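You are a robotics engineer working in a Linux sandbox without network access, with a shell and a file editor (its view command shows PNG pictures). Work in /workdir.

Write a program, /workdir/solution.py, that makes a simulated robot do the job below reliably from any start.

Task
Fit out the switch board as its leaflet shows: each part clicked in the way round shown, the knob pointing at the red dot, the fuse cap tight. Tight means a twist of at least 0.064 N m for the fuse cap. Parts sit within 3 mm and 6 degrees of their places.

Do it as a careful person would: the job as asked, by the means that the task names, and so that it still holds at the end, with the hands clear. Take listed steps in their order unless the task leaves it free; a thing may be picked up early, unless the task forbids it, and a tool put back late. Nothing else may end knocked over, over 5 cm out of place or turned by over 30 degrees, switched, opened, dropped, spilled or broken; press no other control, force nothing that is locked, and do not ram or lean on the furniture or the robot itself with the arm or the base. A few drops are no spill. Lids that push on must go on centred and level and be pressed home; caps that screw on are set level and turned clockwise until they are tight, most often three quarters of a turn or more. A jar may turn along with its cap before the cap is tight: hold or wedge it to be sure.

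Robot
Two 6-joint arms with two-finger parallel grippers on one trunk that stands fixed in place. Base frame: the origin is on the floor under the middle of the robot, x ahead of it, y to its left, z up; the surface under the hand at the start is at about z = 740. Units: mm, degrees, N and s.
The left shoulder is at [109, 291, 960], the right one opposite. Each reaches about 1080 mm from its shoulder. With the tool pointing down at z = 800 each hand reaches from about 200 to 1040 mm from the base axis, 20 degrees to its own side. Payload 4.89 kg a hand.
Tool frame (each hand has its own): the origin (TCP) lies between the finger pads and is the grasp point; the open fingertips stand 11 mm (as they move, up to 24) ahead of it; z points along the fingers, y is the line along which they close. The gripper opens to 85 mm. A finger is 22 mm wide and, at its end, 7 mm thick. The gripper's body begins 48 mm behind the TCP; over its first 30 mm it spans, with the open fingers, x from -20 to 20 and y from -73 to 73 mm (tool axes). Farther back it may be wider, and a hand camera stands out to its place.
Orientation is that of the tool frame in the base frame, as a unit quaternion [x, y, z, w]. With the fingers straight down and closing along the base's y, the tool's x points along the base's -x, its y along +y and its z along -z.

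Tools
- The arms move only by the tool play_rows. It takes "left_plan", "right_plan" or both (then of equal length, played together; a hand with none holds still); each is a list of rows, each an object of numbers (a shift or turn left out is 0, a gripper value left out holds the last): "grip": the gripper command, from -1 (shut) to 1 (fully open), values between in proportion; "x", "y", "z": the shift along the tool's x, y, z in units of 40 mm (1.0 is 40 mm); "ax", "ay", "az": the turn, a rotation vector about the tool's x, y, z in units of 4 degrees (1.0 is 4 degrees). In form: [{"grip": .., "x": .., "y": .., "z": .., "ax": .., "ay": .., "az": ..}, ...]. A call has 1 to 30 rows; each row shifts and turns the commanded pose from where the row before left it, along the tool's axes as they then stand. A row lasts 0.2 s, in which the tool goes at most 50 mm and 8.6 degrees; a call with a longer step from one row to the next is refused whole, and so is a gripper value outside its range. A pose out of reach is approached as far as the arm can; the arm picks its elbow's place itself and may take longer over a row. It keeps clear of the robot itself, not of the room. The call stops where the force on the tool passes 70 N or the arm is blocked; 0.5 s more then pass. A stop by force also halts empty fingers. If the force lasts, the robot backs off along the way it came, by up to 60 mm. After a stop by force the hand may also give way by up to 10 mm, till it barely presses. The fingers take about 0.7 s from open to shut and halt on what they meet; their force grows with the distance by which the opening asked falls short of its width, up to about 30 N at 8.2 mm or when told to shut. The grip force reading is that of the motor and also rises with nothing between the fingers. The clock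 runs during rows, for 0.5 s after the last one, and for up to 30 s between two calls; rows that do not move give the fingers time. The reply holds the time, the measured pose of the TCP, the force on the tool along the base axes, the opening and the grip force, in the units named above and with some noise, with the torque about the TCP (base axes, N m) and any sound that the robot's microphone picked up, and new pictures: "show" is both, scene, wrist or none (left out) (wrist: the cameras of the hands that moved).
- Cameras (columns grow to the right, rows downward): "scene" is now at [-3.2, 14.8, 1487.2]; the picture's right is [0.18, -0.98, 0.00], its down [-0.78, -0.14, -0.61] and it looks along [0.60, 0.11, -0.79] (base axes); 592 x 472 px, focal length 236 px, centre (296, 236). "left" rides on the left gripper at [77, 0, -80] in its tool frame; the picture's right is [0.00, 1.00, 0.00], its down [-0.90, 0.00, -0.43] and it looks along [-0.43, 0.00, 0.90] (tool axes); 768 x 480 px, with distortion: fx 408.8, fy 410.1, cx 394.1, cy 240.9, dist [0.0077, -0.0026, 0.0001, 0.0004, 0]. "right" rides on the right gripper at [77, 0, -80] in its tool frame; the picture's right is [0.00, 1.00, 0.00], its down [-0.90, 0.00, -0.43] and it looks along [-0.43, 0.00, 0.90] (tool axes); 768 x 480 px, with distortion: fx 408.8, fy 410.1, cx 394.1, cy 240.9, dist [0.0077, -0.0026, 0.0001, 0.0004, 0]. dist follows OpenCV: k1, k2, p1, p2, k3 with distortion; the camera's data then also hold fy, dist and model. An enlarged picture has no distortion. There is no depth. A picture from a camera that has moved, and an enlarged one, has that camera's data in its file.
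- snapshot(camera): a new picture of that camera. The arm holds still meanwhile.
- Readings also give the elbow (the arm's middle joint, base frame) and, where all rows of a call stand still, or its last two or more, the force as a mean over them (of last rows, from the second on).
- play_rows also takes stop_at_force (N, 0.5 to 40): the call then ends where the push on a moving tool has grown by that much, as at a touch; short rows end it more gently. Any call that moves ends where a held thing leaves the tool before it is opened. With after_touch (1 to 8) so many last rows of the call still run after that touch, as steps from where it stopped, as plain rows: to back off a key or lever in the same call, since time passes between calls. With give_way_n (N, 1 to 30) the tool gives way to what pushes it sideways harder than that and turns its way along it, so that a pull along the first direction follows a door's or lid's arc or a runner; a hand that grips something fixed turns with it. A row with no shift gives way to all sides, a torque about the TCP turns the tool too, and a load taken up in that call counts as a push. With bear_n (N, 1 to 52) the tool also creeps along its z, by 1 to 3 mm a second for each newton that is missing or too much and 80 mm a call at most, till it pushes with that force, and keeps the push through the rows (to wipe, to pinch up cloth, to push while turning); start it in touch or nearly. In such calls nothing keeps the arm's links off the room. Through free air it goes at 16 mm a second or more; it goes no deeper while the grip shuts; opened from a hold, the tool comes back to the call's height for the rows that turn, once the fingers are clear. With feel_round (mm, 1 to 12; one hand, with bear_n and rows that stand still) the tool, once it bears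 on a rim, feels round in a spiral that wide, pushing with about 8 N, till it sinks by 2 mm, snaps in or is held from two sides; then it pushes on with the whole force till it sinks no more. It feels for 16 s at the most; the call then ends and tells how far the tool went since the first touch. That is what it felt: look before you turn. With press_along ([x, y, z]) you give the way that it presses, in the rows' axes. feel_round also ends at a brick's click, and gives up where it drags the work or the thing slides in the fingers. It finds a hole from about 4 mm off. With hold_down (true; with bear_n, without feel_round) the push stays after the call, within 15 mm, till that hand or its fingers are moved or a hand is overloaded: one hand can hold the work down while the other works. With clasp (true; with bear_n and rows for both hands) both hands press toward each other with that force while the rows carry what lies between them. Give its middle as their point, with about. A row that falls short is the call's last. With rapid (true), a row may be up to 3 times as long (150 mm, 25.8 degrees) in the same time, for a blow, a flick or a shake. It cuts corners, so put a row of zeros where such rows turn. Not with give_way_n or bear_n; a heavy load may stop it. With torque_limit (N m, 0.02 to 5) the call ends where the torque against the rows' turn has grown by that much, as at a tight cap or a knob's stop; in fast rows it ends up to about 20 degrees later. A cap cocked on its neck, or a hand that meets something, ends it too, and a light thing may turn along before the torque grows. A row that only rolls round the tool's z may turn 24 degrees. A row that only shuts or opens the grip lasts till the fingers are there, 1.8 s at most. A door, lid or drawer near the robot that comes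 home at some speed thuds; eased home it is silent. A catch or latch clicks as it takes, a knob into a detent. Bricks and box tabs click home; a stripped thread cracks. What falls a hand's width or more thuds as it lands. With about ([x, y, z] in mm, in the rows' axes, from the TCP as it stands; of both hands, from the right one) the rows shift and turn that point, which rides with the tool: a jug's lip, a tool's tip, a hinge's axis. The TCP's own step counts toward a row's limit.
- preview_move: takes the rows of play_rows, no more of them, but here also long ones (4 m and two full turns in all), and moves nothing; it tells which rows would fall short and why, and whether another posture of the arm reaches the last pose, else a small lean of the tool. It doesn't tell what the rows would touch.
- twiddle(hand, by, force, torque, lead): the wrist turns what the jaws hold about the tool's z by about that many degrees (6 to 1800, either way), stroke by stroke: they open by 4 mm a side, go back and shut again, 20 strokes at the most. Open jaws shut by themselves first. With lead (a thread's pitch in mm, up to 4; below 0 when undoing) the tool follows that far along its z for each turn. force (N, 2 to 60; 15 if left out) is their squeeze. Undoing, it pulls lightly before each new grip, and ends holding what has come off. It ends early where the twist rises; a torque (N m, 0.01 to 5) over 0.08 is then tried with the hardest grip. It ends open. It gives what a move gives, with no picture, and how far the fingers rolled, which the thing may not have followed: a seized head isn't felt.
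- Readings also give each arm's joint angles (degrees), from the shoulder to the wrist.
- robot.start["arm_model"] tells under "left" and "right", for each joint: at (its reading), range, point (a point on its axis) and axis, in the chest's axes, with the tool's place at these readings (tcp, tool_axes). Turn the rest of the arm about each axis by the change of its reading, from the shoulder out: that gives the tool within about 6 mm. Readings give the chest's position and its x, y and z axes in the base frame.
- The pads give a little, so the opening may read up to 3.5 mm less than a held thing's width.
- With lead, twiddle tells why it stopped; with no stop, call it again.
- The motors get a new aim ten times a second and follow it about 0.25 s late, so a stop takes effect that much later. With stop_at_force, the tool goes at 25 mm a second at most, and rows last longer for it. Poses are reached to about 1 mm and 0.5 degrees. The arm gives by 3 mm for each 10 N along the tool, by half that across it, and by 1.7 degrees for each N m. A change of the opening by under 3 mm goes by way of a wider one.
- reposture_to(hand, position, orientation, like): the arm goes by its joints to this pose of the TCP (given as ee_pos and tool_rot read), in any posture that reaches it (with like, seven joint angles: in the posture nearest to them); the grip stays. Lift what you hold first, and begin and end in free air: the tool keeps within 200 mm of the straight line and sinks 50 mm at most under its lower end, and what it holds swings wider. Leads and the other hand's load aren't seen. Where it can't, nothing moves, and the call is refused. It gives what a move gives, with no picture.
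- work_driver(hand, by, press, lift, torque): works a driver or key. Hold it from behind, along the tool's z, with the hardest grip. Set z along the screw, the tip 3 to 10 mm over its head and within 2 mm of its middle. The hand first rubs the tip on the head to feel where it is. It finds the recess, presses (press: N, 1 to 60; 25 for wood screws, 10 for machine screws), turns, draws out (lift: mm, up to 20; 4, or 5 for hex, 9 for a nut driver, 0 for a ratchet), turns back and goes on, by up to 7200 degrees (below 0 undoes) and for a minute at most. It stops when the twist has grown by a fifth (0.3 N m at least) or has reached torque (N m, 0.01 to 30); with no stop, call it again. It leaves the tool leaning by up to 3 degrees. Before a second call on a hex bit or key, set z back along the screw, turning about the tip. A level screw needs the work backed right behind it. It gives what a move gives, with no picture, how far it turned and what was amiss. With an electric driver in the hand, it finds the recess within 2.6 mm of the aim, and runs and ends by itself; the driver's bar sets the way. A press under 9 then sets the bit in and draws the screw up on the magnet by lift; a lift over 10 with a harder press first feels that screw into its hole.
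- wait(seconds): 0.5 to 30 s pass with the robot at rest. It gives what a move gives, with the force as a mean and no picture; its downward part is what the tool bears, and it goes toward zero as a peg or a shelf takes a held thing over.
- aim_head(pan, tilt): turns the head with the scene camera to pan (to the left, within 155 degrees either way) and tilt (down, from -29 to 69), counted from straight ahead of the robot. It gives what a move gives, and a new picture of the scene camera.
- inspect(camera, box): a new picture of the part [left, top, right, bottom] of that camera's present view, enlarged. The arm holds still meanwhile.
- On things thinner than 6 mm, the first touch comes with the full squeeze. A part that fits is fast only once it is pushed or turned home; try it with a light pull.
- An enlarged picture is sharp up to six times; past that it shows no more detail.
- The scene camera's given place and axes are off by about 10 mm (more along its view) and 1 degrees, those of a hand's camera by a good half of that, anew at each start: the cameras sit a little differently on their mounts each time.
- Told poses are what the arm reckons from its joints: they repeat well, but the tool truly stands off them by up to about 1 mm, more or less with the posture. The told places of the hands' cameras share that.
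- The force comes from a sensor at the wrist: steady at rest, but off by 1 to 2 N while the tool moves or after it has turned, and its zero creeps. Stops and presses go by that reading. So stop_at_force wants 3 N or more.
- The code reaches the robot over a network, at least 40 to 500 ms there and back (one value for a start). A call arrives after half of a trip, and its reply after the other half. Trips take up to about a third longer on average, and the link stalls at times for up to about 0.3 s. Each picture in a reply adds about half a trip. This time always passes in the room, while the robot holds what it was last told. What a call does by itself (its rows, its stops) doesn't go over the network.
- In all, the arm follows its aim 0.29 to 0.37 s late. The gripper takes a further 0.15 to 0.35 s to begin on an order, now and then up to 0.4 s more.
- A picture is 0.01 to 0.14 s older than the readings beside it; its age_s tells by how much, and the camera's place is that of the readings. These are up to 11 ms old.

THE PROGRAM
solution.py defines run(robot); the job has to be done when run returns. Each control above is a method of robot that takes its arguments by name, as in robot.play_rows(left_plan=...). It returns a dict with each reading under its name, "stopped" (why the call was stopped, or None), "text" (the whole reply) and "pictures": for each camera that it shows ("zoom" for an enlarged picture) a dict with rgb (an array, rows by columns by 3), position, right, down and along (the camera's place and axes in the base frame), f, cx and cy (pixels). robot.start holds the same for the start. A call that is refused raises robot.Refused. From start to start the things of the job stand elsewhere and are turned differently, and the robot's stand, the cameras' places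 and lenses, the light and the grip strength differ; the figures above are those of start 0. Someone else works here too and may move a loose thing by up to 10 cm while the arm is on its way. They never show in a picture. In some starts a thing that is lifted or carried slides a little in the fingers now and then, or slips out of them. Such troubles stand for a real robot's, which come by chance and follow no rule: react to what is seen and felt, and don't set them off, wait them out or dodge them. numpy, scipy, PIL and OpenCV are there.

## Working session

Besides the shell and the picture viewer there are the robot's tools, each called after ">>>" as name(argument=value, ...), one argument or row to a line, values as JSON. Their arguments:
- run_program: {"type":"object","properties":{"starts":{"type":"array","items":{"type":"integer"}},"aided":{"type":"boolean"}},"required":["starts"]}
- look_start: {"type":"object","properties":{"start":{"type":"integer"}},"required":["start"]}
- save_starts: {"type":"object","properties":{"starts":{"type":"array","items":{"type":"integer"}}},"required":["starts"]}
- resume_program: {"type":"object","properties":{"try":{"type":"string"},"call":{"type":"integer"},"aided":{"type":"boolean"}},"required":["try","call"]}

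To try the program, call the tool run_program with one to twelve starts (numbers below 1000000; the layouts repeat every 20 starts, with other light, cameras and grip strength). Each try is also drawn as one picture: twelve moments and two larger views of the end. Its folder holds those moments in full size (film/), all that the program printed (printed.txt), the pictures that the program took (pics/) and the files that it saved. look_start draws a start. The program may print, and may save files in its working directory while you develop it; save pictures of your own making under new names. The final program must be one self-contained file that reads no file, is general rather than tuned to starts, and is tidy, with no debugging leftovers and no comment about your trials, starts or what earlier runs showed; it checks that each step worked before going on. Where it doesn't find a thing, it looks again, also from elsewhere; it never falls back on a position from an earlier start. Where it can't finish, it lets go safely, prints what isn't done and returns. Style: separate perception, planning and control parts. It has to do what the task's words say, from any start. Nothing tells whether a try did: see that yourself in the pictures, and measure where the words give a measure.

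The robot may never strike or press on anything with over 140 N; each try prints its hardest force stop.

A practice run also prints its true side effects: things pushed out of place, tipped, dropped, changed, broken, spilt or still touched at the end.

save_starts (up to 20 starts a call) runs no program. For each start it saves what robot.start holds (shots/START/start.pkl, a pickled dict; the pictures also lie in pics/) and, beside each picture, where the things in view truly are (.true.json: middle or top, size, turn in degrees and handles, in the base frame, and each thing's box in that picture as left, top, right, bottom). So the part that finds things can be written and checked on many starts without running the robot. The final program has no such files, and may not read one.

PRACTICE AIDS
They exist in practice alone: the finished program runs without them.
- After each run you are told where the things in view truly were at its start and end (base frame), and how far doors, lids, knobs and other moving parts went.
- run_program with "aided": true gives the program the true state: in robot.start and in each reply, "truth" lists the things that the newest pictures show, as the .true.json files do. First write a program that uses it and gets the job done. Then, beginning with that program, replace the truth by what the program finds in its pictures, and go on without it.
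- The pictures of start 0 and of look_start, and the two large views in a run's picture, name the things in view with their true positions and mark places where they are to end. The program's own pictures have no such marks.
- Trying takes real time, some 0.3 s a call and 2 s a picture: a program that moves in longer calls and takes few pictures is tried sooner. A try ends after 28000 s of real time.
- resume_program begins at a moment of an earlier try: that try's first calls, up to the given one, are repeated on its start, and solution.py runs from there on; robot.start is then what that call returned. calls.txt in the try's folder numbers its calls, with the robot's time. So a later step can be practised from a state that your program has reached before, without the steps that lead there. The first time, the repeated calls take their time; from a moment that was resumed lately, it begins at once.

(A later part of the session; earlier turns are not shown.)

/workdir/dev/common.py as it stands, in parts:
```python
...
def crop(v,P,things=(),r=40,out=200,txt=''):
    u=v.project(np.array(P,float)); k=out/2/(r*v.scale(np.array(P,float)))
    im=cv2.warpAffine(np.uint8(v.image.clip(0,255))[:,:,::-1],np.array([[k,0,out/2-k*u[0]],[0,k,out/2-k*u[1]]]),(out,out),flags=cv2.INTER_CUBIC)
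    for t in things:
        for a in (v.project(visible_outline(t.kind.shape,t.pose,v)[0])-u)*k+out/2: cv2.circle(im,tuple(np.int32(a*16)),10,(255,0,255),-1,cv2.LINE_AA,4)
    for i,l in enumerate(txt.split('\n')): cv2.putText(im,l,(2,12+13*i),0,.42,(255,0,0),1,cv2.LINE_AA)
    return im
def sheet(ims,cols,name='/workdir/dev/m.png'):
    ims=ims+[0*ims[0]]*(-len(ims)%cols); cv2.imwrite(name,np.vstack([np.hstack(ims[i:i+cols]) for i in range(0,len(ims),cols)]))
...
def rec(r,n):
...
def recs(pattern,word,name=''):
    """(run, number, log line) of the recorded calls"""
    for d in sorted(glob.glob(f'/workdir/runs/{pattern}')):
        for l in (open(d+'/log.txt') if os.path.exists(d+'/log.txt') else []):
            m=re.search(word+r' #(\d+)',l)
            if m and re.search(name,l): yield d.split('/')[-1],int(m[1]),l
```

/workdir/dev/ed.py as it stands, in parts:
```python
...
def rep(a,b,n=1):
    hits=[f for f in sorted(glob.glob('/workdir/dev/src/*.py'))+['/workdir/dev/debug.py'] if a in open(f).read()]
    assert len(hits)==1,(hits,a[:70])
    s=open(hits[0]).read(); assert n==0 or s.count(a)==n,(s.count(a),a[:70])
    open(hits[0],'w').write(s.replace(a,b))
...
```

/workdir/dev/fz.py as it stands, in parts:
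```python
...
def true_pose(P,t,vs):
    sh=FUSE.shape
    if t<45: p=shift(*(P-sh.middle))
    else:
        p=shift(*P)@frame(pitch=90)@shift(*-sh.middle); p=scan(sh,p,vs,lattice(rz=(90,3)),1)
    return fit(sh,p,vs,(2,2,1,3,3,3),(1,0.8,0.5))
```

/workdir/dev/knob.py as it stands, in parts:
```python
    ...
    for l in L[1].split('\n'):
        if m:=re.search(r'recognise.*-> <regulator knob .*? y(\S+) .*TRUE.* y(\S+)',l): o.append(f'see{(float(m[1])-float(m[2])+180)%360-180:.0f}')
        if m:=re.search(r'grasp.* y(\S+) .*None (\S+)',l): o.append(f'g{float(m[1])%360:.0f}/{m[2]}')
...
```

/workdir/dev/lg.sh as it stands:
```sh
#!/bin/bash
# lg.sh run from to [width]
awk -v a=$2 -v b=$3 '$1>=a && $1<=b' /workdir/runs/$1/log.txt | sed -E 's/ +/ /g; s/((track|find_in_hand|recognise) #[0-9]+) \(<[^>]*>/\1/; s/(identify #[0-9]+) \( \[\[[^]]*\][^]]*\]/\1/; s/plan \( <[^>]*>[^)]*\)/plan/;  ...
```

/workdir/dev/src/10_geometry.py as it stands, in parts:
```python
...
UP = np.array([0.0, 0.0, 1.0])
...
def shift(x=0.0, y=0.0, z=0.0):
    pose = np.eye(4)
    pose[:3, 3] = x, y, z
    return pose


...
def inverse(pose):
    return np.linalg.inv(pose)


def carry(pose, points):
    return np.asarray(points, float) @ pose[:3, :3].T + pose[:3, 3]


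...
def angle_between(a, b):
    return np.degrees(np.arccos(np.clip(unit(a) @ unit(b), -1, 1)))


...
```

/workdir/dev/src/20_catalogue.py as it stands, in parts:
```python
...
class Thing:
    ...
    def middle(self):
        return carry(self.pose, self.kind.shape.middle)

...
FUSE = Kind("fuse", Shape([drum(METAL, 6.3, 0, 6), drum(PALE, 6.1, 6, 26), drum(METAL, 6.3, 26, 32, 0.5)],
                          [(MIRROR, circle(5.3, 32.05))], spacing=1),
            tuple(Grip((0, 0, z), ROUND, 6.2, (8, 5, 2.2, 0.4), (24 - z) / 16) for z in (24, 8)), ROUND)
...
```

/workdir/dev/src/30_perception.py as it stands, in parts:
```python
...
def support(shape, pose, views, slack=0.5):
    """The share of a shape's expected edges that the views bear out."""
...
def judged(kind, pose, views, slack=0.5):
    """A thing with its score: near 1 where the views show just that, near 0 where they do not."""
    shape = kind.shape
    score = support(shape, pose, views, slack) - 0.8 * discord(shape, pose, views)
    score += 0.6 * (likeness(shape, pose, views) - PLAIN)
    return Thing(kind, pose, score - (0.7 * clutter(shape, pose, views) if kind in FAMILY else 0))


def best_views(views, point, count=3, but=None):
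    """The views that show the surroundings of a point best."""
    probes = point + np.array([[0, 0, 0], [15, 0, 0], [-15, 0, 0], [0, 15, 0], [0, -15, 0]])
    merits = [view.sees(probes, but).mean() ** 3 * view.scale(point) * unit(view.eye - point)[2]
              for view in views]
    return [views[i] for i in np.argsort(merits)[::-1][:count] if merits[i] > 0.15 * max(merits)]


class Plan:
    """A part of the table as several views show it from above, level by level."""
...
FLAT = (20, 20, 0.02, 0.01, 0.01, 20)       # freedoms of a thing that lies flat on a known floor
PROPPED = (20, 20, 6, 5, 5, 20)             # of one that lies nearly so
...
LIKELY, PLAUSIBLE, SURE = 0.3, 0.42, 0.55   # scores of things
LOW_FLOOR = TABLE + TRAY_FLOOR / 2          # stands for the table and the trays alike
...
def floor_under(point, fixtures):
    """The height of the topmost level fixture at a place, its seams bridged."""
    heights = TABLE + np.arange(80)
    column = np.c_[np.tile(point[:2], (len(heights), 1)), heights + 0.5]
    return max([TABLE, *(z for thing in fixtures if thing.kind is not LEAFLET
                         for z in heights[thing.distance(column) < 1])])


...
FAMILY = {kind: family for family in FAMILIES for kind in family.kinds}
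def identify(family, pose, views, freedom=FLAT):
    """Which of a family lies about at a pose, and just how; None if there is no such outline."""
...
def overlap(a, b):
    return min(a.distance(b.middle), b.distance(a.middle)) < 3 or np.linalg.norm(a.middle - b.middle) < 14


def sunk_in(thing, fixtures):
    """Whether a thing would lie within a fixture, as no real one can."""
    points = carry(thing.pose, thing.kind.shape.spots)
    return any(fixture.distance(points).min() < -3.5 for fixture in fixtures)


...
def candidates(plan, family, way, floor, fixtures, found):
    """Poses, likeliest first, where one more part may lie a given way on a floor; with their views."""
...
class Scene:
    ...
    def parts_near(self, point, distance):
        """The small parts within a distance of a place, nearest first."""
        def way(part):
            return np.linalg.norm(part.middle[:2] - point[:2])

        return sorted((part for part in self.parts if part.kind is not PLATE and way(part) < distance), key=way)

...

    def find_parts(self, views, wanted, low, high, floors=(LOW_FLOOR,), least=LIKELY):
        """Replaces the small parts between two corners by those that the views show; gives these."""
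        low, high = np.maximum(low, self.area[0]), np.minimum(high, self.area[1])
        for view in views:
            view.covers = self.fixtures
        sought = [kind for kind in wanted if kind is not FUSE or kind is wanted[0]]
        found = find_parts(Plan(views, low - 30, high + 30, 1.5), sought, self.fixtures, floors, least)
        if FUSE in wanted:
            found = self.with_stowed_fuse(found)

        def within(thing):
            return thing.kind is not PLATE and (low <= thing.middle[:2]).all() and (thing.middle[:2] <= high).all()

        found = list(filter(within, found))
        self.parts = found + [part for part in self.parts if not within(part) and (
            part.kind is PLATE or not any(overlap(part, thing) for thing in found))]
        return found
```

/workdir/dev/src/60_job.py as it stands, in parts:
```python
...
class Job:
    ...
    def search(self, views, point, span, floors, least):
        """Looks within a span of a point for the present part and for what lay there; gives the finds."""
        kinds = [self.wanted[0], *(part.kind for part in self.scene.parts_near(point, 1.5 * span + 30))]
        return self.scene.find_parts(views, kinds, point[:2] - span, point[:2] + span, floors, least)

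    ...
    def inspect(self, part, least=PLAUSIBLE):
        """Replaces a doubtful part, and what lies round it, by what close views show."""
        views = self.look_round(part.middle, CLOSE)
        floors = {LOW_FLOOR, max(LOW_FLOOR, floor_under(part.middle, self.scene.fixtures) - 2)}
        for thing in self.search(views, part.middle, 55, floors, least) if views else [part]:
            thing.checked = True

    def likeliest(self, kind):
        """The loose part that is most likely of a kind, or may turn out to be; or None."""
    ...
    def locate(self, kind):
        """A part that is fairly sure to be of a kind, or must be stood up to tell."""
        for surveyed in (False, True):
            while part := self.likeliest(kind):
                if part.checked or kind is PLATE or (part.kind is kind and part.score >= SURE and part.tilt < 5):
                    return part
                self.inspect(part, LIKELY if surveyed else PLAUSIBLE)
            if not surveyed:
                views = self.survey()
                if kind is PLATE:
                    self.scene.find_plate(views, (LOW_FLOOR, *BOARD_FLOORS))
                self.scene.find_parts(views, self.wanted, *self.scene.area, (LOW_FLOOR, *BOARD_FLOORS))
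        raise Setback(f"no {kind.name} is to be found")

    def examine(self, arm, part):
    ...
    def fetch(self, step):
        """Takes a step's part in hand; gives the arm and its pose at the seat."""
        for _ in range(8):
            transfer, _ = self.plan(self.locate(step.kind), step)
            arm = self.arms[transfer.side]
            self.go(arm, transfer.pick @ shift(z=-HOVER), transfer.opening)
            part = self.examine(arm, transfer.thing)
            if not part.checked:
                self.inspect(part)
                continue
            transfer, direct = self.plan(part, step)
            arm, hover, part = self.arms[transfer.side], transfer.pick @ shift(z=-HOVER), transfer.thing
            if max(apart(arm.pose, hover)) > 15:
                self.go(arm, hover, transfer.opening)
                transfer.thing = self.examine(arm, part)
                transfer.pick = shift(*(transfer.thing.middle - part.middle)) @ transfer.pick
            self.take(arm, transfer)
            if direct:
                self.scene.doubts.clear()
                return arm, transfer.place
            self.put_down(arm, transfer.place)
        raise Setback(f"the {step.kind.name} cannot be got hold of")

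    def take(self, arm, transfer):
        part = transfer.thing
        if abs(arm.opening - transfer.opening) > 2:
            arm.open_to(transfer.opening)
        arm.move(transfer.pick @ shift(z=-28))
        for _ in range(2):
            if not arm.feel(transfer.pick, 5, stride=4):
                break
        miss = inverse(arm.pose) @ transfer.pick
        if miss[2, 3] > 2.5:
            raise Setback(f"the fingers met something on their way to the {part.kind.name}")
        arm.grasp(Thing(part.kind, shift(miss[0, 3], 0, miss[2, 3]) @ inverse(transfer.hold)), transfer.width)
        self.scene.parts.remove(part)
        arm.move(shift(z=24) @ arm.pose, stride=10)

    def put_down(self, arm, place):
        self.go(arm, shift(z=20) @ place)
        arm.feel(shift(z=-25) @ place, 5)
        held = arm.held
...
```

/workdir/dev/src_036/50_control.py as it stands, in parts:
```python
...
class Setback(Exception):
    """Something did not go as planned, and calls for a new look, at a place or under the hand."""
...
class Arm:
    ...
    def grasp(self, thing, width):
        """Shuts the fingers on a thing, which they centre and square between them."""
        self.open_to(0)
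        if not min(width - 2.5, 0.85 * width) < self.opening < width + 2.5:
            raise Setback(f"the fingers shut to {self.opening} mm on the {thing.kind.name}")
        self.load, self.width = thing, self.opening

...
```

```bash
cd /workdir && grep "recognise" runs/0[23]*/log.txt | grep -- "-> <fuse \[" | grep " t0.0 s0\.[34]" | sed -E 's/ +/ /g; s/log.txt:/ /; s/recognise.*->//' | cut -c1-170 | head -30; echo; grep "recognise" runs/0[23]*/log.txt | grep "(<fuse \[" | grep -- "-> None" | sed -E 's/ +/ /g' | cut -c1-170 | head -20; diff <(cat dev/src_036/*.py) <(cat dev/src/*.py) | grep -c '^[<>]'
```

```text
runs/024_start43/  456 970.0  <fuse [ 578.9 -284.8 744. ] y-80.9 t0.0 s0.48> TRUE white fuse d[-0.1 0.2 -0. ] y-84.0 t0 chkTrue 
runs/028_start55/  259 508.4  <fuse [ 683.1 -225. 744. ] y-82.6 t0.0 s0.46> TRUE white fuse d[ 0.1 0. -0. ] y-90.0 t0 chkTrue 
runs/029_start51/  282 545.0  <fuse [ 533.1 -275.6 744. ] y-81.2 t0.0 s0.48> TRUE white fuse d[ 0.1 -0.6 -0. ] y-90.0 t0 chkTrue 
runs/029_start56/  258 546.4  <fuse [ 682.1 -275.1 744. ] y-84.2 t0.0 s0.48> TRUE white fuse d[-0.9 -0.1 0. ] y-90.0 t0 chkTrue 
runs/029_start63/  254 486.8  <fuse [ 578.6 -284.2 744. ] y-95.0 t0.0 s0.47> TRUE white fuse d[-0.4 0.8 -0. ] y-84.0 t0 chkTrue 
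runs/031_start40/  666 1704.3  <fuse [ 542.4 -224.2 744. ] y-101.0 t0.0 s0.37> TRUE white fuse d[ 9.4 0.8 -0. ] y-90.0 t0 chkFalse 
runs/031_start41/  577 1389.5  <fuse [ 560.6 -267.9 744. ] y-78.4 t0.0 s0.30> TRUE white fuse d[-22.4 7.1 -0. ] y-90.0 t0 chkFalse 
runs/033_start71/  276 586.0  <fuse [ 533.1 -275. 744. ] y-79.3 t0.0 s0.48> TRUE white fuse d[ 0.1 -0. -0. ] y-90.0 t0 chkTrue 
runs/033_start74/  313 677.5  <fuse [ 633.1 -325. 744. ] y-83.8 t0.0 s0.49> TRUE white fuse d[ 0.1 0. -0. ] y-90.0 t0 chkTrue 
runs/035_start76/  254 525.3  <fuse [ 683. -275.2 744. ] y-83.1 t0.0 s0.47> TRUE white fuse d[ 0. -0.2 -0. ] y-90.0 t0 chkTrue 
runs/038_start43/  356 756.4  <fuse [ 576.6 -294.4 744. ] y-100.1 t0.0 s0.36> TRUE fuse cap d[24.6 45.6 7. ] y53.0 t0 chkFalse 
runs/038_start45/  252 466.7  <fuse [ 583.2 -275.3 744. ] y-79.0 t0.0 s0.49> TRUE white fuse d[ 0.2 -0.3 -0. ] y-90.0 t0 chkTrue 
runs/039_start50/  288 678.7  <fuse [ 681.3 -234.6 744. ] y-99.6 t0.0 s0.34> TRUE white fuse d[ -4.7 -36.6 13. ] y177.0 t90 chkTrue 
runs/039_start50/  307 729.4  <fuse [ 681.2 -234.6 744. ] y-99.7 t0.0 s0.37> TRUE white fuse d[ -4.8 -36.6 13. ] y177.0 t90 chkTrue 
runs/039_start50/  326 778.3  <fuse [ 681.3 -234.5 744. ] y-99.4 t0.0 s0.36> TRUE white fuse d[ -4.7 -36.5 13. ] y177.0 t90 chkTrue 
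runs/039_start50/  345 828.7  <fuse [ 680.9 -234.9 744. ] y-100.4 t0.0 s0.34> TRUE white fuse d[ -5.1 -36.9 13. ] y177.0 t90 chkTrue 
runs/039_start50/  364 881.1  <fuse [ 681.4 -234.9 744. ] y-97.8 t0.0 s0.33> TRUE white fuse d[ -4.6 -36.9 13. ] y177.0 t90 chkTrue 
runs/039_start50/  383 930.8  <fuse [ 681.3 -234.7 744. ] y-95.5 t0.0 s0.36> TRUE white fuse d[ -4.7 -36.7 13. ] y177.0 t90 chkTrue 

runs/031_start40/log.txt: 674 1722.2 recognise #111 (<fuse [ 548.6 -225.1 744. ] y-89.9 t0.0 s0.55> v201) -> None chkNone 
runs/031_start40/log.txt: 689 1753.5 recognise #114 (<fuse [ 548.6 -225.1 744. ] y-89.9 t0.0 s0.55> v208) -> None chkNone 
runs/031_start40/log.txt: 704 1785.2 recognise #117 (<fuse [ 548.6 -225.1 744. ] y-89.9 t0.0 s0.55> v215) -> None chkNone 
runs/031_start41/log.txt: 585 1406.5 recognise #81 (<fuse [ 565.8 -274.4 744. ] y-89.9 t0.0 s0.55> v169) -> None chkNone 
runs/031_start41/log.txt: 600 1442.2 recognise #84 (<fuse [ 565.8 -274.4 744. ] y-89.9 t0.0 s0.55> v176) -> None chkNone 
runs/031_start41/log.txt: 615 1478.3 recognise #87 (<fuse [ 565.8 -274.4 744. ] y-89.9 t0.0 s0.55> v183) -> None chkNone 
runs/031_start42/log.txt: 549 1240.0 recognise #87 (<fuse [ 520.4 -230.8 744. ] y-91.3 t0.0 s0.55> v166) -> None chkNone 
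runs/031_start42/log.txt: 558 1262.8 recognise #90 (<fuse [ 520.4 -230.8 744. ] y-91.3 t0.0 s0.55> v170) -> None chkNone 
runs/031_start42/log.txt: 567 1285.8 recognise #93 (<fuse [ 520.4 -230.8 744. ] y-91.3 t0.0 s0.55> v174) -> None chkNone 
runs/031_start43/log.txt: 575 1200.8 recognise #81 (<fuse [ 579.5 -286.5 744. ] y-84.4 t0.0 s0.55> v133) -> None chkNone 
runs/031_start43/log.txt: 584 1218.6 recognise #83 (<fuse [ 579.5 -286.5 744. ] y-84.4 t0.0 s0.55> v137) -> None chkNone 
runs/031_start43/log.txt: 593 1236.3 recognise #85 (<fuse [ 579.5 -286.5 744. ] y-84.4 t0.0 s0.55> v141) -> None chkNone 
runs/038_start40/log.txt: 321 602.7 recognise #48 (<fuse [ 528.4 -225.1 744. ] y-90.0 t0.0 s0.55> v84) -> None chkNone 
runs/038_start40/log.txt: 330 622.3 recognise #50 (<fuse [ 528.4 -225.1 744. ] y-90.0 t0.0 s0.55> v88) -> None chkNone 
runs/038_start40/log.txt: 339 642.0 recognise #52 (<fuse [ 528.4 -225.1 744. ] y-90.0 t0.0 s0.55> v92) -> None chkNone 
runs/038_start41/log.txt: 525 1357.0 recognise #78 (<fuse [ 584.1 -274.5 744. ] y-89.9 t0.0 s0.55> v163) -> None chkNone 
runs/038_start41/log.txt: 534 1376.3 recognise #80 (<fuse [ 584.1 -274.5 744. ] y-89.9 t0.0 s0.55> v167) -> None chkNone 
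runs/038_start41/log.txt: 543 1396.4 recognise #82 (<fuse [ 584.1 -274.5 744. ] y-89.9 t0.0 s0.55> v171) -> None chkNone 
runs/038_start42/log.txt: 293 647.5 recognise #50 (<fuse [ 518.4 -230.1 743.9] y-91.6 t0.0 s0.55> v71) -> None chkNone 
runs/038_start42/log.txt: 302 674.7 recognise #53 (<fuse [ 518.4 -230.1 743.9] y-91.6 t0.0 s0.55> v75) -> None chkNone 
151
```

```bash
cd /workdir && cat dev/ed.py dev/fz.py dev/bench.py dev/bsum.py; sed -n 1,60p dev/common.py
```

```text
import glob
def rep(a,b,n=1):
    hits=[f for f in sorted(glob.glob('/workdir/dev/src/*.py'))+['/workdir/dev/debug.py'] if a in open(f).read()]
    assert len(hits)==1,(hits,a[:70])
    s=open(hits[0]).read(); assert n==0 or s.count(a)==n,(s.count(a),a[:70])
    open(hits[0],'w').write(s.replace(a,b))
def between(a,b,new):
    """replace from the start of a up to (not including) b"""
    hits=[f for f in sorted(glob.glob('/workdir/dev/src/*.py')) if a in open(f).read()]
    assert len(hits)==1,(hits,a[:70])
    s=open(hits[0]).read(); assert s.count(a)==1,(s.count(a),a); i=s.index(a); j=s.index(b,i+1) if b else len(s)
    open(hits[0],'w').write(s[:i]+new+s[j:])
exec(open('/workdir/dev/common.py').read())
def fuse_cases(pattern):
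    """recorded searches for the fuse with its true pose"""
    out=[]
    for r,n,l in recs(pattern,'find_parts'):
        m=re.search(r"\('white fuse', \((.*?)\), ([-0-9.]+), ([-0-9.]+)\)",l)
        if m: out.append((r,n,np.array(eval(m[1])),float(m[2]),float(m[3])))
    return out
def true_pose(P,t,vs):
    sh=FUSE.shape
    if t<45: p=shift(*(P-sh.middle))
    else:
        p=shift(*P)@frame(pitch=90)@shift(*-sh.middle); p=scan(sh,p,vs,lattice(rz=(90,3)),1)
    return fit(sh,p,vs,(2,2,1,3,3,3),(1,0.8,0.5))
exec(open('/workdir/dev/common.py').read())
import multiprocessing as mp
def one(job):
    r,n,l=job; a=rec(r,n); sc,views,wanted,low,high=a[:5]; k=wanted[0]
    if len(wanted)==14 and len(views)>12 or k is PLATE or not re.search(sys.argv[3],k.name): return None
    T=[g for g in eval(re.search(r'TRUE (\{.*\}|set\(\))',l)[1]) if g[0].replace('white ','')==k.name]
    seated=[carry(sc.board.pose@s.seat,s.kind.shape.middle) for s in STEPS[:14-len(wanted)]]
    T=[g for g in T if (low<=g[1][:2]).all() and (np.array(g[1][:2])<=high).all() and all(np.linalg.norm(s-g[1])>4 for s in seated)]
    t0=time.process_time(); F=[t for t in sc.find_parts(*a[1:]) if may_be(t,k)]
    T=[g for g in T if best_views(views,np.array(g[1])+10*UP)]
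    hit=lambda t,g: np.linalg.norm(t.middle-g[1])<6 and abs(t.tilt-g[3])<25
    return (r,n,k.name,len(views),[(g[1],g[3],max([round(float(t.score),2) for t in F if hit(t,g)],default=None)) for g in T],
        [(t.middle.round().tolist(),round(t.tilt),round(float(t.score),2)) for t in F if not any(hit(t,g) for g in T)],time.process_time()-t0)
if __name__=='__main__':
    J=[j for p in sys.argv[2].split(',') for j in recs(p+'_*','find_parts')]
    with mp.Pool(2) as p: R=[x for x in p.imap(one,J) if x]
    pickle.dump(R,open(f'/tmp/bench_{sys.argv[1]}.pkl','wb'))
import pickle,sys,numpy as np
for name in sys.argv[1].split(','):
    R=pickle.load(open(f'/tmp/bench_{name}.pkl','rb'))
    S=np.array([g[2] or 0 for x in R for g in x[4]]); Fp=np.array([max([f[2] for f in x[5]],default=0) for x in R])
    print(name,'recs',len(R),'true',len(S),'found>.3/.42/.55',[(int((S>t).sum())) for t in (.3,.42,.549)],'false',[int((Fp>t).sum()) for t in (.3,.42,.549)],'cpu %.0f max %.0f'%(sum(x[6] for x in R),max(x[6] for x in R)))
if len(sys.argv)>2:
    for x in R:
        if any((g[2] or 0)<.42 for g in x[4]) or any(f[2]>.42 for f in x[5]): print(x[0].replace('_start','/'),*x[1:5],[f for f in x[5] if f[2]>.42])
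import os
os.environ['OMP_NUM_THREADS']='1'; os.environ['OPENBLAS_NUM_THREADS']='1'
import glob,pickle,time,sys,json
for _f in sorted(glob.glob(os.environ.get('SRC','/workdir/dev/src')+'/*.py')): exec(compile(open(_f).read(),_f,'exec'))
cv2.setNumThreads(1)
np.set_printoptions(precision=2,suppress=True,linewidth=170)
NOM=np.eye(4); NOM[:3,:3]=Rotation.from_matrix(np.array([[0,1,0],[-.9027,0,-.4302],[-.4302,0,.9027]]).T).as_matrix(); NOM[:3,3]=[77,0,-80]
def mkview(pic,cam,op=85):
    v=View(pic,cam,np.eye(4),op); v.told_tool=v.told@inverse(NOM); return v
def load(s):
    D=pickle.load(open(glob.glob(f'/workdir/runs/00[67]_start{s}/data.pkl')[0],'rb'))
    cams={h:Camera() for h in ('left','right')}
    S=[mkview(p,cams[h]) for h,p in D['survey']]
    C={h:[mkview(p,cams[h]) for hh,p in D['cal'] if hh==h] for h in cams}
    T=list({(t['name'],tuple(t['centre'])):t for t in D['truth']}.values())
    return cams,S,C,T
def draw(view,things,sc=1):
    im=cv2.resize(np.uint8(view.image.clip(0,255))[:,:,::-1],None,fx=sc,fy=sc,interpolation=cv2.INTER_CUBIC)
    for t in things:
        P,Tn,L=visible_outline(t.kind.shape,t.pose,view)
        for a,b in zip((view.project(P-Tn*L[:,None]*.25)+.5)*sc-.5,(view.project(P+Tn*L[:,None]*.25)+.5)*sc-.5):
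            cv2.line(im,tuple(np.int32(a*16)),tuple(np.int32(b*16)),(255,0,255),1,cv2.LINE_AA,4)
    return im
def cmp(t,T):
    g=min((g for g in T if 'size' in g and (max(g['size'])>100)==(t.kind.shape.radius>60) and ('tray' in g['name'])==('tray' in t.kind.name)),key=lambda g:np.linalg.norm(t.middle-g['centre']))
    dy=min((wrap(bearing(t.pose[:3,0])-g['yaw']+k) for k in t.kind.turns),key=abs)
    return g,t.middle-g['centre'],dy
KINDS={k.name:k for k in NARROW+WIDE+(CAP,KNOB,PLATE)}; KINDS['white fuse']=FUSE
def truth_thing(g):
    k=KINDS[g['name']]; return Thing(k,frame((*g['centre'][:2],g['foot_top_z'][0]),g['yaw']))
def prep(s):
    cams,S,C,T=load(s); f=f'/tmp/prep{s}.pkl'
    if not os.path.exists(f):
        panel=find_large(board_after(0),Plan(S,(300,-400),(1000,400),4),740)
        for h in cams: p=calibrate(cams[h],C[h],panel)
        L=[p,find_large(PLATE,Plan(S,(280,-650),(1100,650),3),756,PROPPED),find_leaflet(S[:4])]
        for v in S: v.covers=L[:3]
        plan=Plan(S,(280,-650),(1100,650),3)
        L+=[find_large(MODULE_TRAY,plan,740,others=L[:2])]; L+=[find_large(PLATE_TRAY,plan,740,others=[p,L[3]])]
        pickle.dump(({h:c.__dict__ for h,c in cams.items()},[t.pose for t in L]),open(f,'wb'))
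    cd,ps=pickle.load(open(f,'rb'))
    for h in cams: cams[h].__dict__.update(cd[h])
    L=[Thing(k,p) for k,p in zip((board_after(0),PLATE,LEAFLET,MODULE_TRAY,PLATE_TRAY),ps)]
    for v in S: v.covers=L[:3]
    return S,L,T
def crop(v,P,things=(),r=40,out=200,txt=''):
    u=v.project(np.array(P,float)); k=out/2/(r*v.scale(np.array(P,float)))
    im=cv2.warpAffine(np.uint8(v.image.clip(0,255))[:,:,::-1],np.array([[k,0,out/2-k*u[0]],[0,k,out/2-k*u[1]]]),(out,out),flags=cv2.INTER_CUBIC)
    for t in things:
        for a in (v.project(visible_outline(t.kind.shape,t.pose,v)[0])-u)*k+out/2: cv2.circle(im,tuple(np.int32(a*16)),10,(255,0,255),-1,cv2.LINE_AA,4)
    for i,l in enumerate(txt.split('\n')): cv2.putText(im,l,(2,12+13*i),0,.42,(255,0,0),1,cv2.LINE_AA)
    return im
def sheet(ims,cols,name='/workdir/dev/m.png'):
    ims=ims+[0*ims[0]]*(-len(ims)%cols); cv2.imwrite(name,np.vstack([np.hstack(ims[i:i+cols]) for i in range(0,len(ims),cols)]))
def rundir(r): return glob.glob(f'/workdir/runs/{r}')[0]
def getview(r,idx,cam=None):
    p,told,op,truth=pickle.load(open(f'{rundir(r)}/view_{idx:03d}.pkl','rb')); p=dict(p); p['rgb']=cv2.imdecode(p['rgb'],1)
    v=View(p,cam or Camera(),told,op); v.truth=truth; v.idx=idx; return v
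def rec(r,n):
    class U(pickle.Unpickler):
```

```bash
cd /workdir && cat > dev/t61.py <<'E'
exec(open('/workdir/dev/fz.py').read())
ims=[]
for r,n,P in [('039_start46',61,(613,86,812)),('039_start46',60,(613,86,812)),('039_start50',45,(686,-198,747)),('039_start50',48,(686,-198,747))]:
    a=rec(r,n); sc,views=a[:2]; P=np.array(P,float)
    for v in views: v.covers=sc.fixtures
    vs=best_views(views,P+10*UP)
    p=true_pose(P,90,vs); t=judged(FUSE,p,vs)
    print(r,n,'true',t.middle,round(t.tilt),t.score,support(FUSE.shape,p,vs),'floor',floor_under(P,sc.fixtures),a[3:])
    for fr in (FLAT,PROPPED):
        q=shift(z=floor_under(P,sc.fixtures)+3.15-t.middle[2])@p
        i=identify(FAMILY[FUSE],q,vs,fr); print('  ',i and (i.middle,i.score,i.tilt))
    low,high=a[3:5]; plan=Plan(views,low-30,high+30,1.5)
    for fl in a[5]:
        C=list(itertools.islice(candidates(plan,FAMILY[FUSE],FAMILY[FUSE].ways[0],fl,sc.fixtures,[]),40))
        print('  floor',fl,len(C),[(k,np.round(carry(c,FUSE.shape.middle)-P,1).tolist(),round(angle_between(c[:3,2],p[:3,2]))) for k,(c,_) in enumerate(C) if np.linalg.norm(carry(c,FUSE.shape.middle)-P)<15])
    ims+=[crop(v,P,[t],r=30) for v in vs[:3]]
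sheet(ims,6)
E
python3 dev/t61.py
```

```text
039_start46 61 true [612.38  86.61 812.22] 91 0.629217856263752 0.7813110978675804 floor 807.0 (array([557.58,  31.22]), array([667.58, 141.22]), {np.float64(805.0), 742.0}, 0.42)
   (array([612.55,  86.57, 810.15]), np.float64(0.34295921967064047), np.float64(90.89617265466127))
   (array([612.36,  86.64, 812.23]), np.float64(0.6324987714438848), np.float64(90.97950892712441))
  floor 805.0 40 [(27, [7.6, -11.3, -0.9], 175)]
  floor 742.0 0 []
039_start46 60 true [612.32  86.46 812.15] 90 0.6773648793773644 0.7575521646267659 floor 807.0 (array([451.66, -61.33]), array([771.66, 258.67]), (742.0, 760.0, 797.0, 807.0), 0.3)
   (array([612.55,  86.3 , 810.15]), np.float64(0.4699020429532182), np.float64(89.84798390876438))
   (array([612.3 ,  86.45, 812.2 ]), np.float64(0.6842539234015349), np.float64(90.08550879837993))
  floor 742.0 0 []
  floor 760.0 0 []
  floor 797.0 0 []
  floor 807.0 40 [(1, [0.7, -0.3, -1.9], 175), (4, [3.7, -10.8, 0.1], 145), (5, [2.2, 10.2, 0.1], 125), (11, [2.2, 5.7, 0.1], 125), (19, [2.2, -4.8, 0.1], 125)]
039_start50 45 true [ 686.51 -197.87  746.68] 90 0.4839796082801891 0.5787233284118936 floor 744.0 (array([ 629.8 , -252.66]), array([ 739.8 , -142.66]), {742.0}, 0.42)
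   (array([ 685.02, -198.28,  747.15]), np.float64(0.4455841570156717), np.float64(90.28501753993429))
   (array([ 684.89, -198.45,  748.33]), np.float64(0.5358895613308883), np.float64(90.20956079142836))
  floor 742.0 0 []
039_start50 48 true [ 686.31 -198.07  747.01] 90 0.5300456248180396 0.6165069254854628 floor 744.0 (array([ 629.74, -253.17]), array([ 739.74, -143.17]), {742.0}, 0.42)
   (array([ 686.28, -198.23,  747.15]), np.float64(0.5228601004686679), np.float64(89.74382046536398))
   (array([ 686.3 , -198.23,  747.08]), np.float64(0.48657114954300434), np.float64(89.72952486191275))
  floor 742.0 0 []
```

View /workdir/dev/m.png

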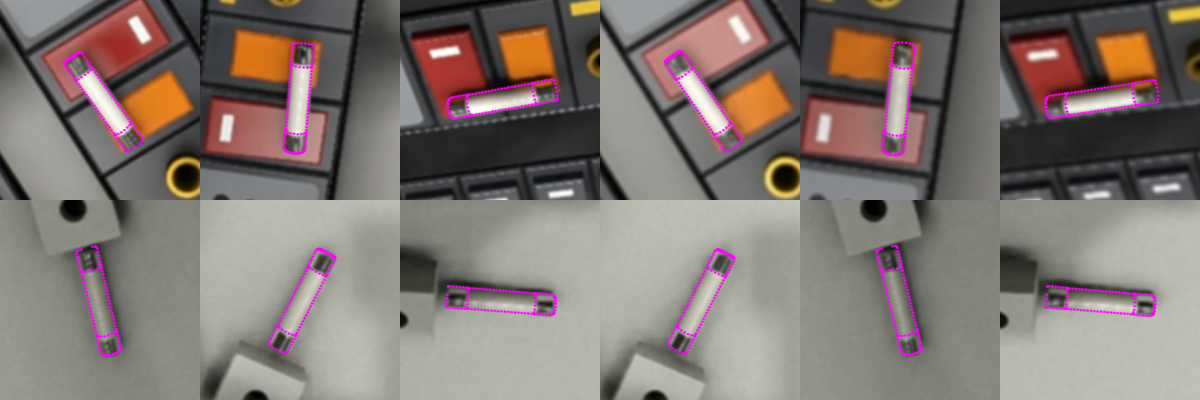

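```bash
cd /workdir && cat > dev/t62.py <<'E'
exec(open('/workdir/dev/common.py').read())
import multiprocessing as mp
def one(job):
    r,n,l=job
    try: a=rec(r,n)
    except Exception as e: return None
    sc,views,wanted,low,high=a[:5]
    if abs(high[0]-low[0]-110)>.1: return None
    near=sc.parts_near((low+high)/2,1)
    if not near: return None
    part=near[0]
    for v in views: v.covers=sc.fixtures
    vs=best_views(views,part.middle+10*UP)
    if not vs: return None
    T=eval(re.search(r'TRUE (\{.*\}|set\(\))',l)[1])
    s=identify(FAMILY[part.kind],part.pose,vs,PROPPED)
    if not s: return (r,n,part.kind.name,None,any(np.linalg.norm(part.middle-g[1])<8 for g in T),'',None)
    g=[g for g in T if np.linalg.norm(s.middle-g[1])<8]
    F=[np.array(x.split(),float) for x in re.findall(r'\[([-0-9. ]+)\] y',l.split('TRUE')[0])]
    found=any(np.linalg.norm((f-s.middle)[:2])<22 for f in F)
    return (r,n,s.kind.name,round(float(s.score),2),bool(g),(round(s.tilt),g,sunk_in(s,sc.fixtures)),found)
if __name__=='__main__':
    J=[j for p in '031,032,033,034,035,038,039'.split(',') for j in recs(p+'_*','find_parts')]
    with mp.Pool(2) as p: R=[x for x in p.imap(one,J) if x]
    print(len(R),'inspections; none',sum(x[3] is None for x in R),'of them true',sum(x[3] is None and x[4] for x in R))
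    for x in R:
        if x[3] and x[3]>.35 and not x[6]: print(x)
E
time python3 dev/t62.py 2>&1 | cut -c1-200 | tail -70
```

```text
254 inspections; none 16 of them true 0
('031_start42', 97, 'fuse cap', 0.43, True, (178, [('fuse cap', (552.0, -181.0, 753.0), -103.0, 180)], False), False)
('032_start41', 61, 'light switch', 0.75, True, (118, [('power switch', (672.0, 17.0, 813.0), 169.0, 118)], False), False)
('032_start50', 38, 'light switch', 0.38, True, (87, [('fuse holder', (783.0, 196.0, 771.0), -57.0, 86)], False), False)
('038_start40', 62, 'fuse cap', 0.41, True, (180, [('fuse cap', (607.0, -59.0, 749.0), 166.0, 180)], False), False)
('038_start40', 96, 'regulator knob', 0.43, True, (90, [('regulator knob', (375.0, -114.0, 754.0), -150.0, 90)], False), False)
('038_start41', 50, 'fuse', 0.4, True, (1, [('white fuse', (615.0, -97.0, 776.0), -86.0, 0)], False), False)
('038_start41', 53, 'fuse', 0.37, False, (2, [], False), False)
('038_start41', 70, 'fuse', 0.61, True, (90, [('white fuse', (445.0, 24.0, 743.0), -30.0, 90)], False), False)
('038_start41', 76, 'fuse', 0.71, True, (89, [('white fuse', (426.0, 3.0, 743.0), -30.0, 90)], False), False)
('038_start42', 47, 'fuse', 0.75, True, (88, [('white fuse', (632.0, -37.0, 810.0), -38.0, 85)], False), False)
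('038_start42', 99, 'regulator knob', 0.39, True, (89, [('regulator knob', (539.0, -96.0, 754.0), 0.0, 90)], False), False)
('038_start42', 103, 'regulator knob', 0.36, True, (87, [('regulator knob', (400.0, -100.0, 753.0), -176.0, 90)], False), False)
('038_start44', 45, 'fuse', 0.6, True, (0, [('white fuse', (663.0, -213.0, 760.0), -97.0, 0)], False), False)
('038_start44', 61, 'fuse', 0.65, True, (91, [('white fuse', (622.0, -56.0, 743.0), 170.0, 90)], False), False)
('038_start44', 84, 'regulator knob', 0.4, True, (180, [('regulator knob', (585.0, -183.0, 747.0), 25.0, 180)], False), False)
('039_start46', 61, 'fuse', 0.63, True, (91, [('white fuse', (613.0, 86.0, 812.0), 4.0, 89)], False), False)
('039_start46', 64, 'fuse', 0.37, True, (89, [('white fuse', (613.0, 86.0, 812.0), 4.0, 89)], False), False)
('039_start46', 70, 'fuse', 0.65, True, (91, [('white fuse', (613.0, 86.0, 812.0), 4.0, 89)], False), False)
('039_start46', 72, 'fuse', 0.63, True, (90, [('white fuse', (613.0, 86.0, 812.0), 4.0, 89)], False), False)
('039_start46', 80, 'fuse', 0.61, True, (90, [('white fuse', (613.0, 86.0, 812.0), 4.0, 89)], False), False)
('039_start46', 84, 'fuse', 0.38, False, (90, [], False), False)
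('039_start50', 45, 'fuse', 0.51, True, (89, [('white fuse', (686.0, -198.0, 747.0), 177.0, 90)], False), False)
('039_start50', 48, 'fuse', 0.49, True, (93, [('white fuse', (686.0, -198.0, 747.0), 177.0, 90)], False), False)
('039_start50', 51, 'fuse', 0.52, True, (90, [('white fuse', (686.0, -198.0, 747.0), 177.0, 90)], False), False)
('039_start50', 54, 'fuse', 0.49, True, (90, [('white fuse', (686.0, -198.0, 747.0), 177.0, 90)], False), False)
('039_start50', 57, 'fuse', 0.55, True, (90, [('white fuse', (686.0, -198.0, 747.0), 177.0, 90)], False), False)
('039_start50', 60, 'fuse', 0.54, True, (90, [('white fuse', (686.0, -198.0, 747.0), 177.0, 90)], False), False)
real	1m7.749s
user	2m1.430s
sys	0m5.301s
```

```bash
cd /workdir && python3 - <<'E'
exec(open('dev/ed.py').read())
rep('''    def find_parts(self, views, wanted, low, high, floors=(LOW_FLOOR,), least=LIKELY):
''','''    def keep_if_seen(self, part, views):
        """Takes a part that a search has passed over back in, if close views bear it out."""
        views = best_views(views, part.middle + 10 * UP)
        for freedom in (FLAT, PROPPED) if views else ():
            seen = identify(FAMILY[part.kind], part.pose, views, freedom)
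            if seen and seen.score > PLAUSIBLE and not any(overlap(seen, other) for other in self.parts):
                seen.checked = True
                self.parts.append(seen)

    def find_parts(self, views, wanted, low, high, floors=(LOW_FLOOR,), least=LIKELY):
''')
rep('''        for thing in self.search(views, part.middle, 55, floors, least) if views else [part]:
            thing.checked = True
''','''        for thing in self.search(views, part.middle, 55, floors, least) if views else [part]:
            thing.checked = True
        self.scene.keep_if_seen(part, views)
''')
rep('''        raise Setback(f"no {kind.name} is to be found")
''','''        self.scene.doubts.clear()
        raise Setback(f"no {kind.name} is to be found")
''')
rep('''        arm.grasp(Thing(part.kind, shift(miss[0, 3], 0, miss[2, 3]) @ inverse(transfer.hold)), transfer.width)
        self.scene.parts.remove(part)
''','''        try:
            arm.grasp(Thing(part.kind, shift(miss[0, 3], 0, miss[2, 3]) @ inverse(transfer.hold)), transfer.width)
        except Setback:
            self.scene.doubts.append(part.middle)
            raise
        self.scene.parts.remove(part)
''')
E
dev/lg.sh 038_start42 380 520 230 | grep -v "recover\|track\|confirm_board\|find_board" | grep -n "cap" | cut -c1-230 | head -50
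```

```text
1:381 find_parts #64 -> () TRUE {('fuse holder', (684.0, 59.0, 794.0), -178.0, 0), ('white fuse', (632.0, -37.0, 810.0), -38.0, 85), ('fuse cap', (501.0, -268.0, 753.0), 158.0, 0)} cpu1.1
4:382 >> fit_part ( fuse cap)
5:382 plan -> (T(fuse cap s-1 w18.6 o24.6 [[ 500.1 -267.8 770.6] y14.2 t0.0] [[683.7 58.4 840.7] y16.9 t0.0]) True) 
6:385 recognise #65 v113) -> <fuse cap [ 500. -267.8 744. ] y-8.7 t0.0 s0.68> TRUE fuse cap d[-1. 0.2 0. ] y158.0 t0 chkTrue 
7:385 plan -> (T(fuse cap s-1 w18.6 o30.6 [[ 500. -267.8 770.6] y21.3 t0.0] [[683.7 58.4 840.7] y16.9 t0.0]) True) 
9:389 grasp (R <fuse cap [ 0.8 0. 25.9] y30.0 t180.0 s1.00> 18.60) -> None 18.9 
12:391 SETBACK the fuse cap slipped from the grip [ 586. -114.4 814.4]
13:398 find_parts #67 -> (<regulator knob [ 504.6 -134.9 744. ] y-17.2 t0.0 s0.85> <fuse cap [ 578.8 -125.5 744. ] y-12.8 t0.0 s0.56>) TRUE {('fuse cap', (580.0, -125.0, 753.0), 159.0, 0)} cpu1.6
14:398 >> fit_part ( fuse cap)
15:398 plan -> (T(fuse cap s-1 w18.6 o30.6 [[ 579. -129.5 770.6] y92.2 t0.0] [[683.6 54. 840.7] y91.8 t0.0]) True) 
16:400 recognise #68 v117) -> <fuse cap [ 579.2 -125.4 744. ] y-12.0 t0.0 s0.73> TRUE fuse cap d[-0.8 -0.4 -0. ] y159.0 t0 chkTrue 
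17:400 plan -> (T(fuse cap s-1 w18.6 o30.6 [[ 579.4 -129.4 770.6] y93.0 t0.0] [[683.6 54. 840.7] y91.8 t0.0]) True) 
19:403 grasp (R <fuse cap [-3.8 -0. 26.8] y-255.0 t180.0 s1.00> 18.60) -> None 18.9 
21:405 SETBACK the fuse cap slipped from the grip [ 590.7 -108.8 783.9]
22:412 find_parts #70 -> (<regulator knob [ 504.5 -134.9 744. ] y-16.3 t0.0 s0.83> <fuse cap [ 593. -141.2 753.6] y2.3 t90.0 s0.48>) TRUE {('fuse cap', (603.0, -140.0, 753.0), -86.0, 88)} cpu23.2
23:412 >> fit_part ( fuse cap)
24:412 >> inspect ( <fuse cap [ 593. -141.2 753.6] y2.3 t90.0 s0.48> 0.42)
25:418 find_parts #71 -> (<fuse cap [ 593.2 -140.9 753.6] y3.9 t90.0 s0.46>) TRUE {('fuse cap', (603.0, -140.0, 753.0), -86.0, 88)} cpu10.2
26:418 plan -> (T(fuse cap s-1 w18.6 o24.6 [[ 598.7 -133.9 778.3] y3.9 t15.0] [[433.1 -22.3 775.4] y60.0 t2.0]) False) cpu12.1
27:420 recognise #72 v124) -> <fuse cap [ 593. -140.3 753.6] y3.6 t90.0 s0.37> TRUE fuse cap d[-1. 0.3 0.6] y-86.0 t88 chkTrue 
28:420 plan -> (T(fuse cap s-1 w18.6 o30.6 [[ 602.8 -136.1 778.9] y3.6 t8.0] [[437.8 -20.4 775.3] y60.2 t7.3]) False) cpu14.1
30:424 grasp (R <fuse cap [10.2 0. 25.8] y0.0 t90.0 s1.00> 18.60) -> None 16.8 
32:425 SETBACK the fuse cap slipped from the grip [ 603.3 -139.9 755.7]
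33:433 find_parts #74 -> (<regulator knob [ 504.6 -135.1 744. ] y-15.6 t0.0 s0.85> <fuse cap [ 595. -129.7 753.6] y1.7 t90.0 s0.50>) TRUE {('fuse cap', (605.0, -129.0, 753.0), 97.0, 88)} cpu19.3
34:433 >> fit_part ( fuse cap)
35:433 >> inspect ( <fuse cap [ 595. -129.7 753.6] y1.7 t90.0 s0.50> 0.42)
36:439 find_parts #75 -> (<fuse cap [ 594.9 -129.4 753.6] y1.0 t90.0 s0.44>) TRUE {('fuse cap', (605.0, -129.0, 753.0), 97.0, 88)} cpu9.2
37:439 plan -> (T(fuse cap s-1 w18.6 o24.6 [[ 604.9 -129.3 779.2] y1.0 t0.0] [[ 395.2 -118.9 775.5] y0.0 t2.0]) False) cpu10.0
38:441 recognise #76 v131) -> <fuse cap [ 594.6 -129.7 753.6] y1.4 t90.0 s0.48> TRUE fuse cap d[-1.4 -0.4 0.6] y97.0 t88 chkTrue 
39:441 plan -> (T(fuse cap s-1 w18.6 o24.6 [[ 604.6 -129.4 779.2] y1.4 t0.0] [[ 395.2 -118.9 775.5] y0.0 t2.0]) False) cpu10.6
41:444 grasp (R <fuse cap [10. 0. 25.5] y0.0 t90.0 s1.00> 18.60) -> None 16.8 
43:445 SETBACK the fuse cap slipped from the grip [ 604.7 -129.1 755.3]
44:453 find_parts #78 -> (<regulator knob [ 504.6 -135.1 744. ] y-16.6 t0.0 s0.88> <fuse cap [ 597.3 -127.9 753.6] y1.0 t90.0 s0.47>) TRUE {('fuse cap', (607.0, -127.0, 753.0), 95.0, 89)} cpu23.1
45:453 >> fit_part ( fuse cap)
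46:453 >> inspect ( <fuse cap [ 597.3 -127.9 753.6] y1.0 t90.0 s0.47> 0.42)
47:459 find_parts #79 -> (<fuse cap [ 597.5 -127.6 753.6] y1.4 t90.0 s0.47>) TRUE {('fuse cap', (607.0, -127.0, 753.0), 95.0, 89)} cpu10.7
48:459 plan -> (T(fuse cap s-1 w18.6 o24.6 [[ 607.5 -127.4 779.2] y1.4 t0.0] [[435.1 -18.9 775.5] y60.0 t2.0]) False) cpu10.8
49:461 recognise #80 v138) -> <fuse cap [ 597.2 -127.5 753.6] y1.1 t90.0 s0.50> TRUE fuse cap d[-0.8 -0.4 0.6] y95.0 t89 chkTrue 
50:461 plan -> (T(fuse cap s-1 w18.6 o24.6 [[ 607.1 -127.4 779.2] y1.1 t0.0] [[435.1 -18.9 775.5] y60.0 t2.0]) False) cpu9.9
52:464 SETBACK the fingers shut to 0.0 mm on the fuse cap
53:472 find_parts #82 -> (<regulator knob [ 504.6 -135.2 744. ] y-16.7 t0.0 s0.87> <fuse cap [ 596.4 -125.2 753.6] y4.0 t90.0 s0.53>) TRUE {('fuse cap', (606.0, -124.0, 753.0), 99.0, 88)} cpu18.9
54:472 >> fit_part ( fuse cap)
55:472 >> inspect ( <fuse cap [ 596.4 -125.2 753.6] y4.0 t90.0 s0.53> 0.42)
56:476 find_parts #83 -> (<fuse cap [ 596.6 -125.2 753.6] y3.8 t90.0 s0.61>) TRUE {('fuse cap', (606.0, -124.0, 753.0), 99.0, 88)} cpu2.7
57:476 plan -> (T(fuse cap s-1 w18.6 o24.6 [[ 606.6 -124.6 779.2] y3.8 t0.0] [[435.1 -18.9 775.5] y60.0 t2.0]) False) cpu11.0
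58:478 recognise #84 v144) -> <fuse cap [ 596.4 -125.2 753.6] y3.8 t90.0 s0.50> TRUE fuse cap d[-0.7 -0.6 0.6] y99.0 t88 chkTrue 
59:478 plan -> (T(fuse cap s-1 w18.6 o24.6 [[ 606.3 -124.5 779.2] y3.8 t0.0] [[435.1 -18.9 775.5] y60.0 t2.0]) False) cpu10.7
61:481 grasp (R <fuse cap [10.3 0. 26.2] y0.0 t90.0 s1.00> 18.60) -> None 16.0 
63:482 SETBACK the fuse cap slipped from the grip [ 606.5 -124.7 756.7]
64:490 find_parts #86 -> (<regulator knob [ 504.8 -135.4 744. ] y-16.2 t0.0 s0.88> <fuse cap [ 595.8 -124.6 753.6] y3.1 t90.0 s0.49>) TRUE {('fuse cap', (606.0, -124.0, 753.0), 93.0, 90)} cpu22.1
```

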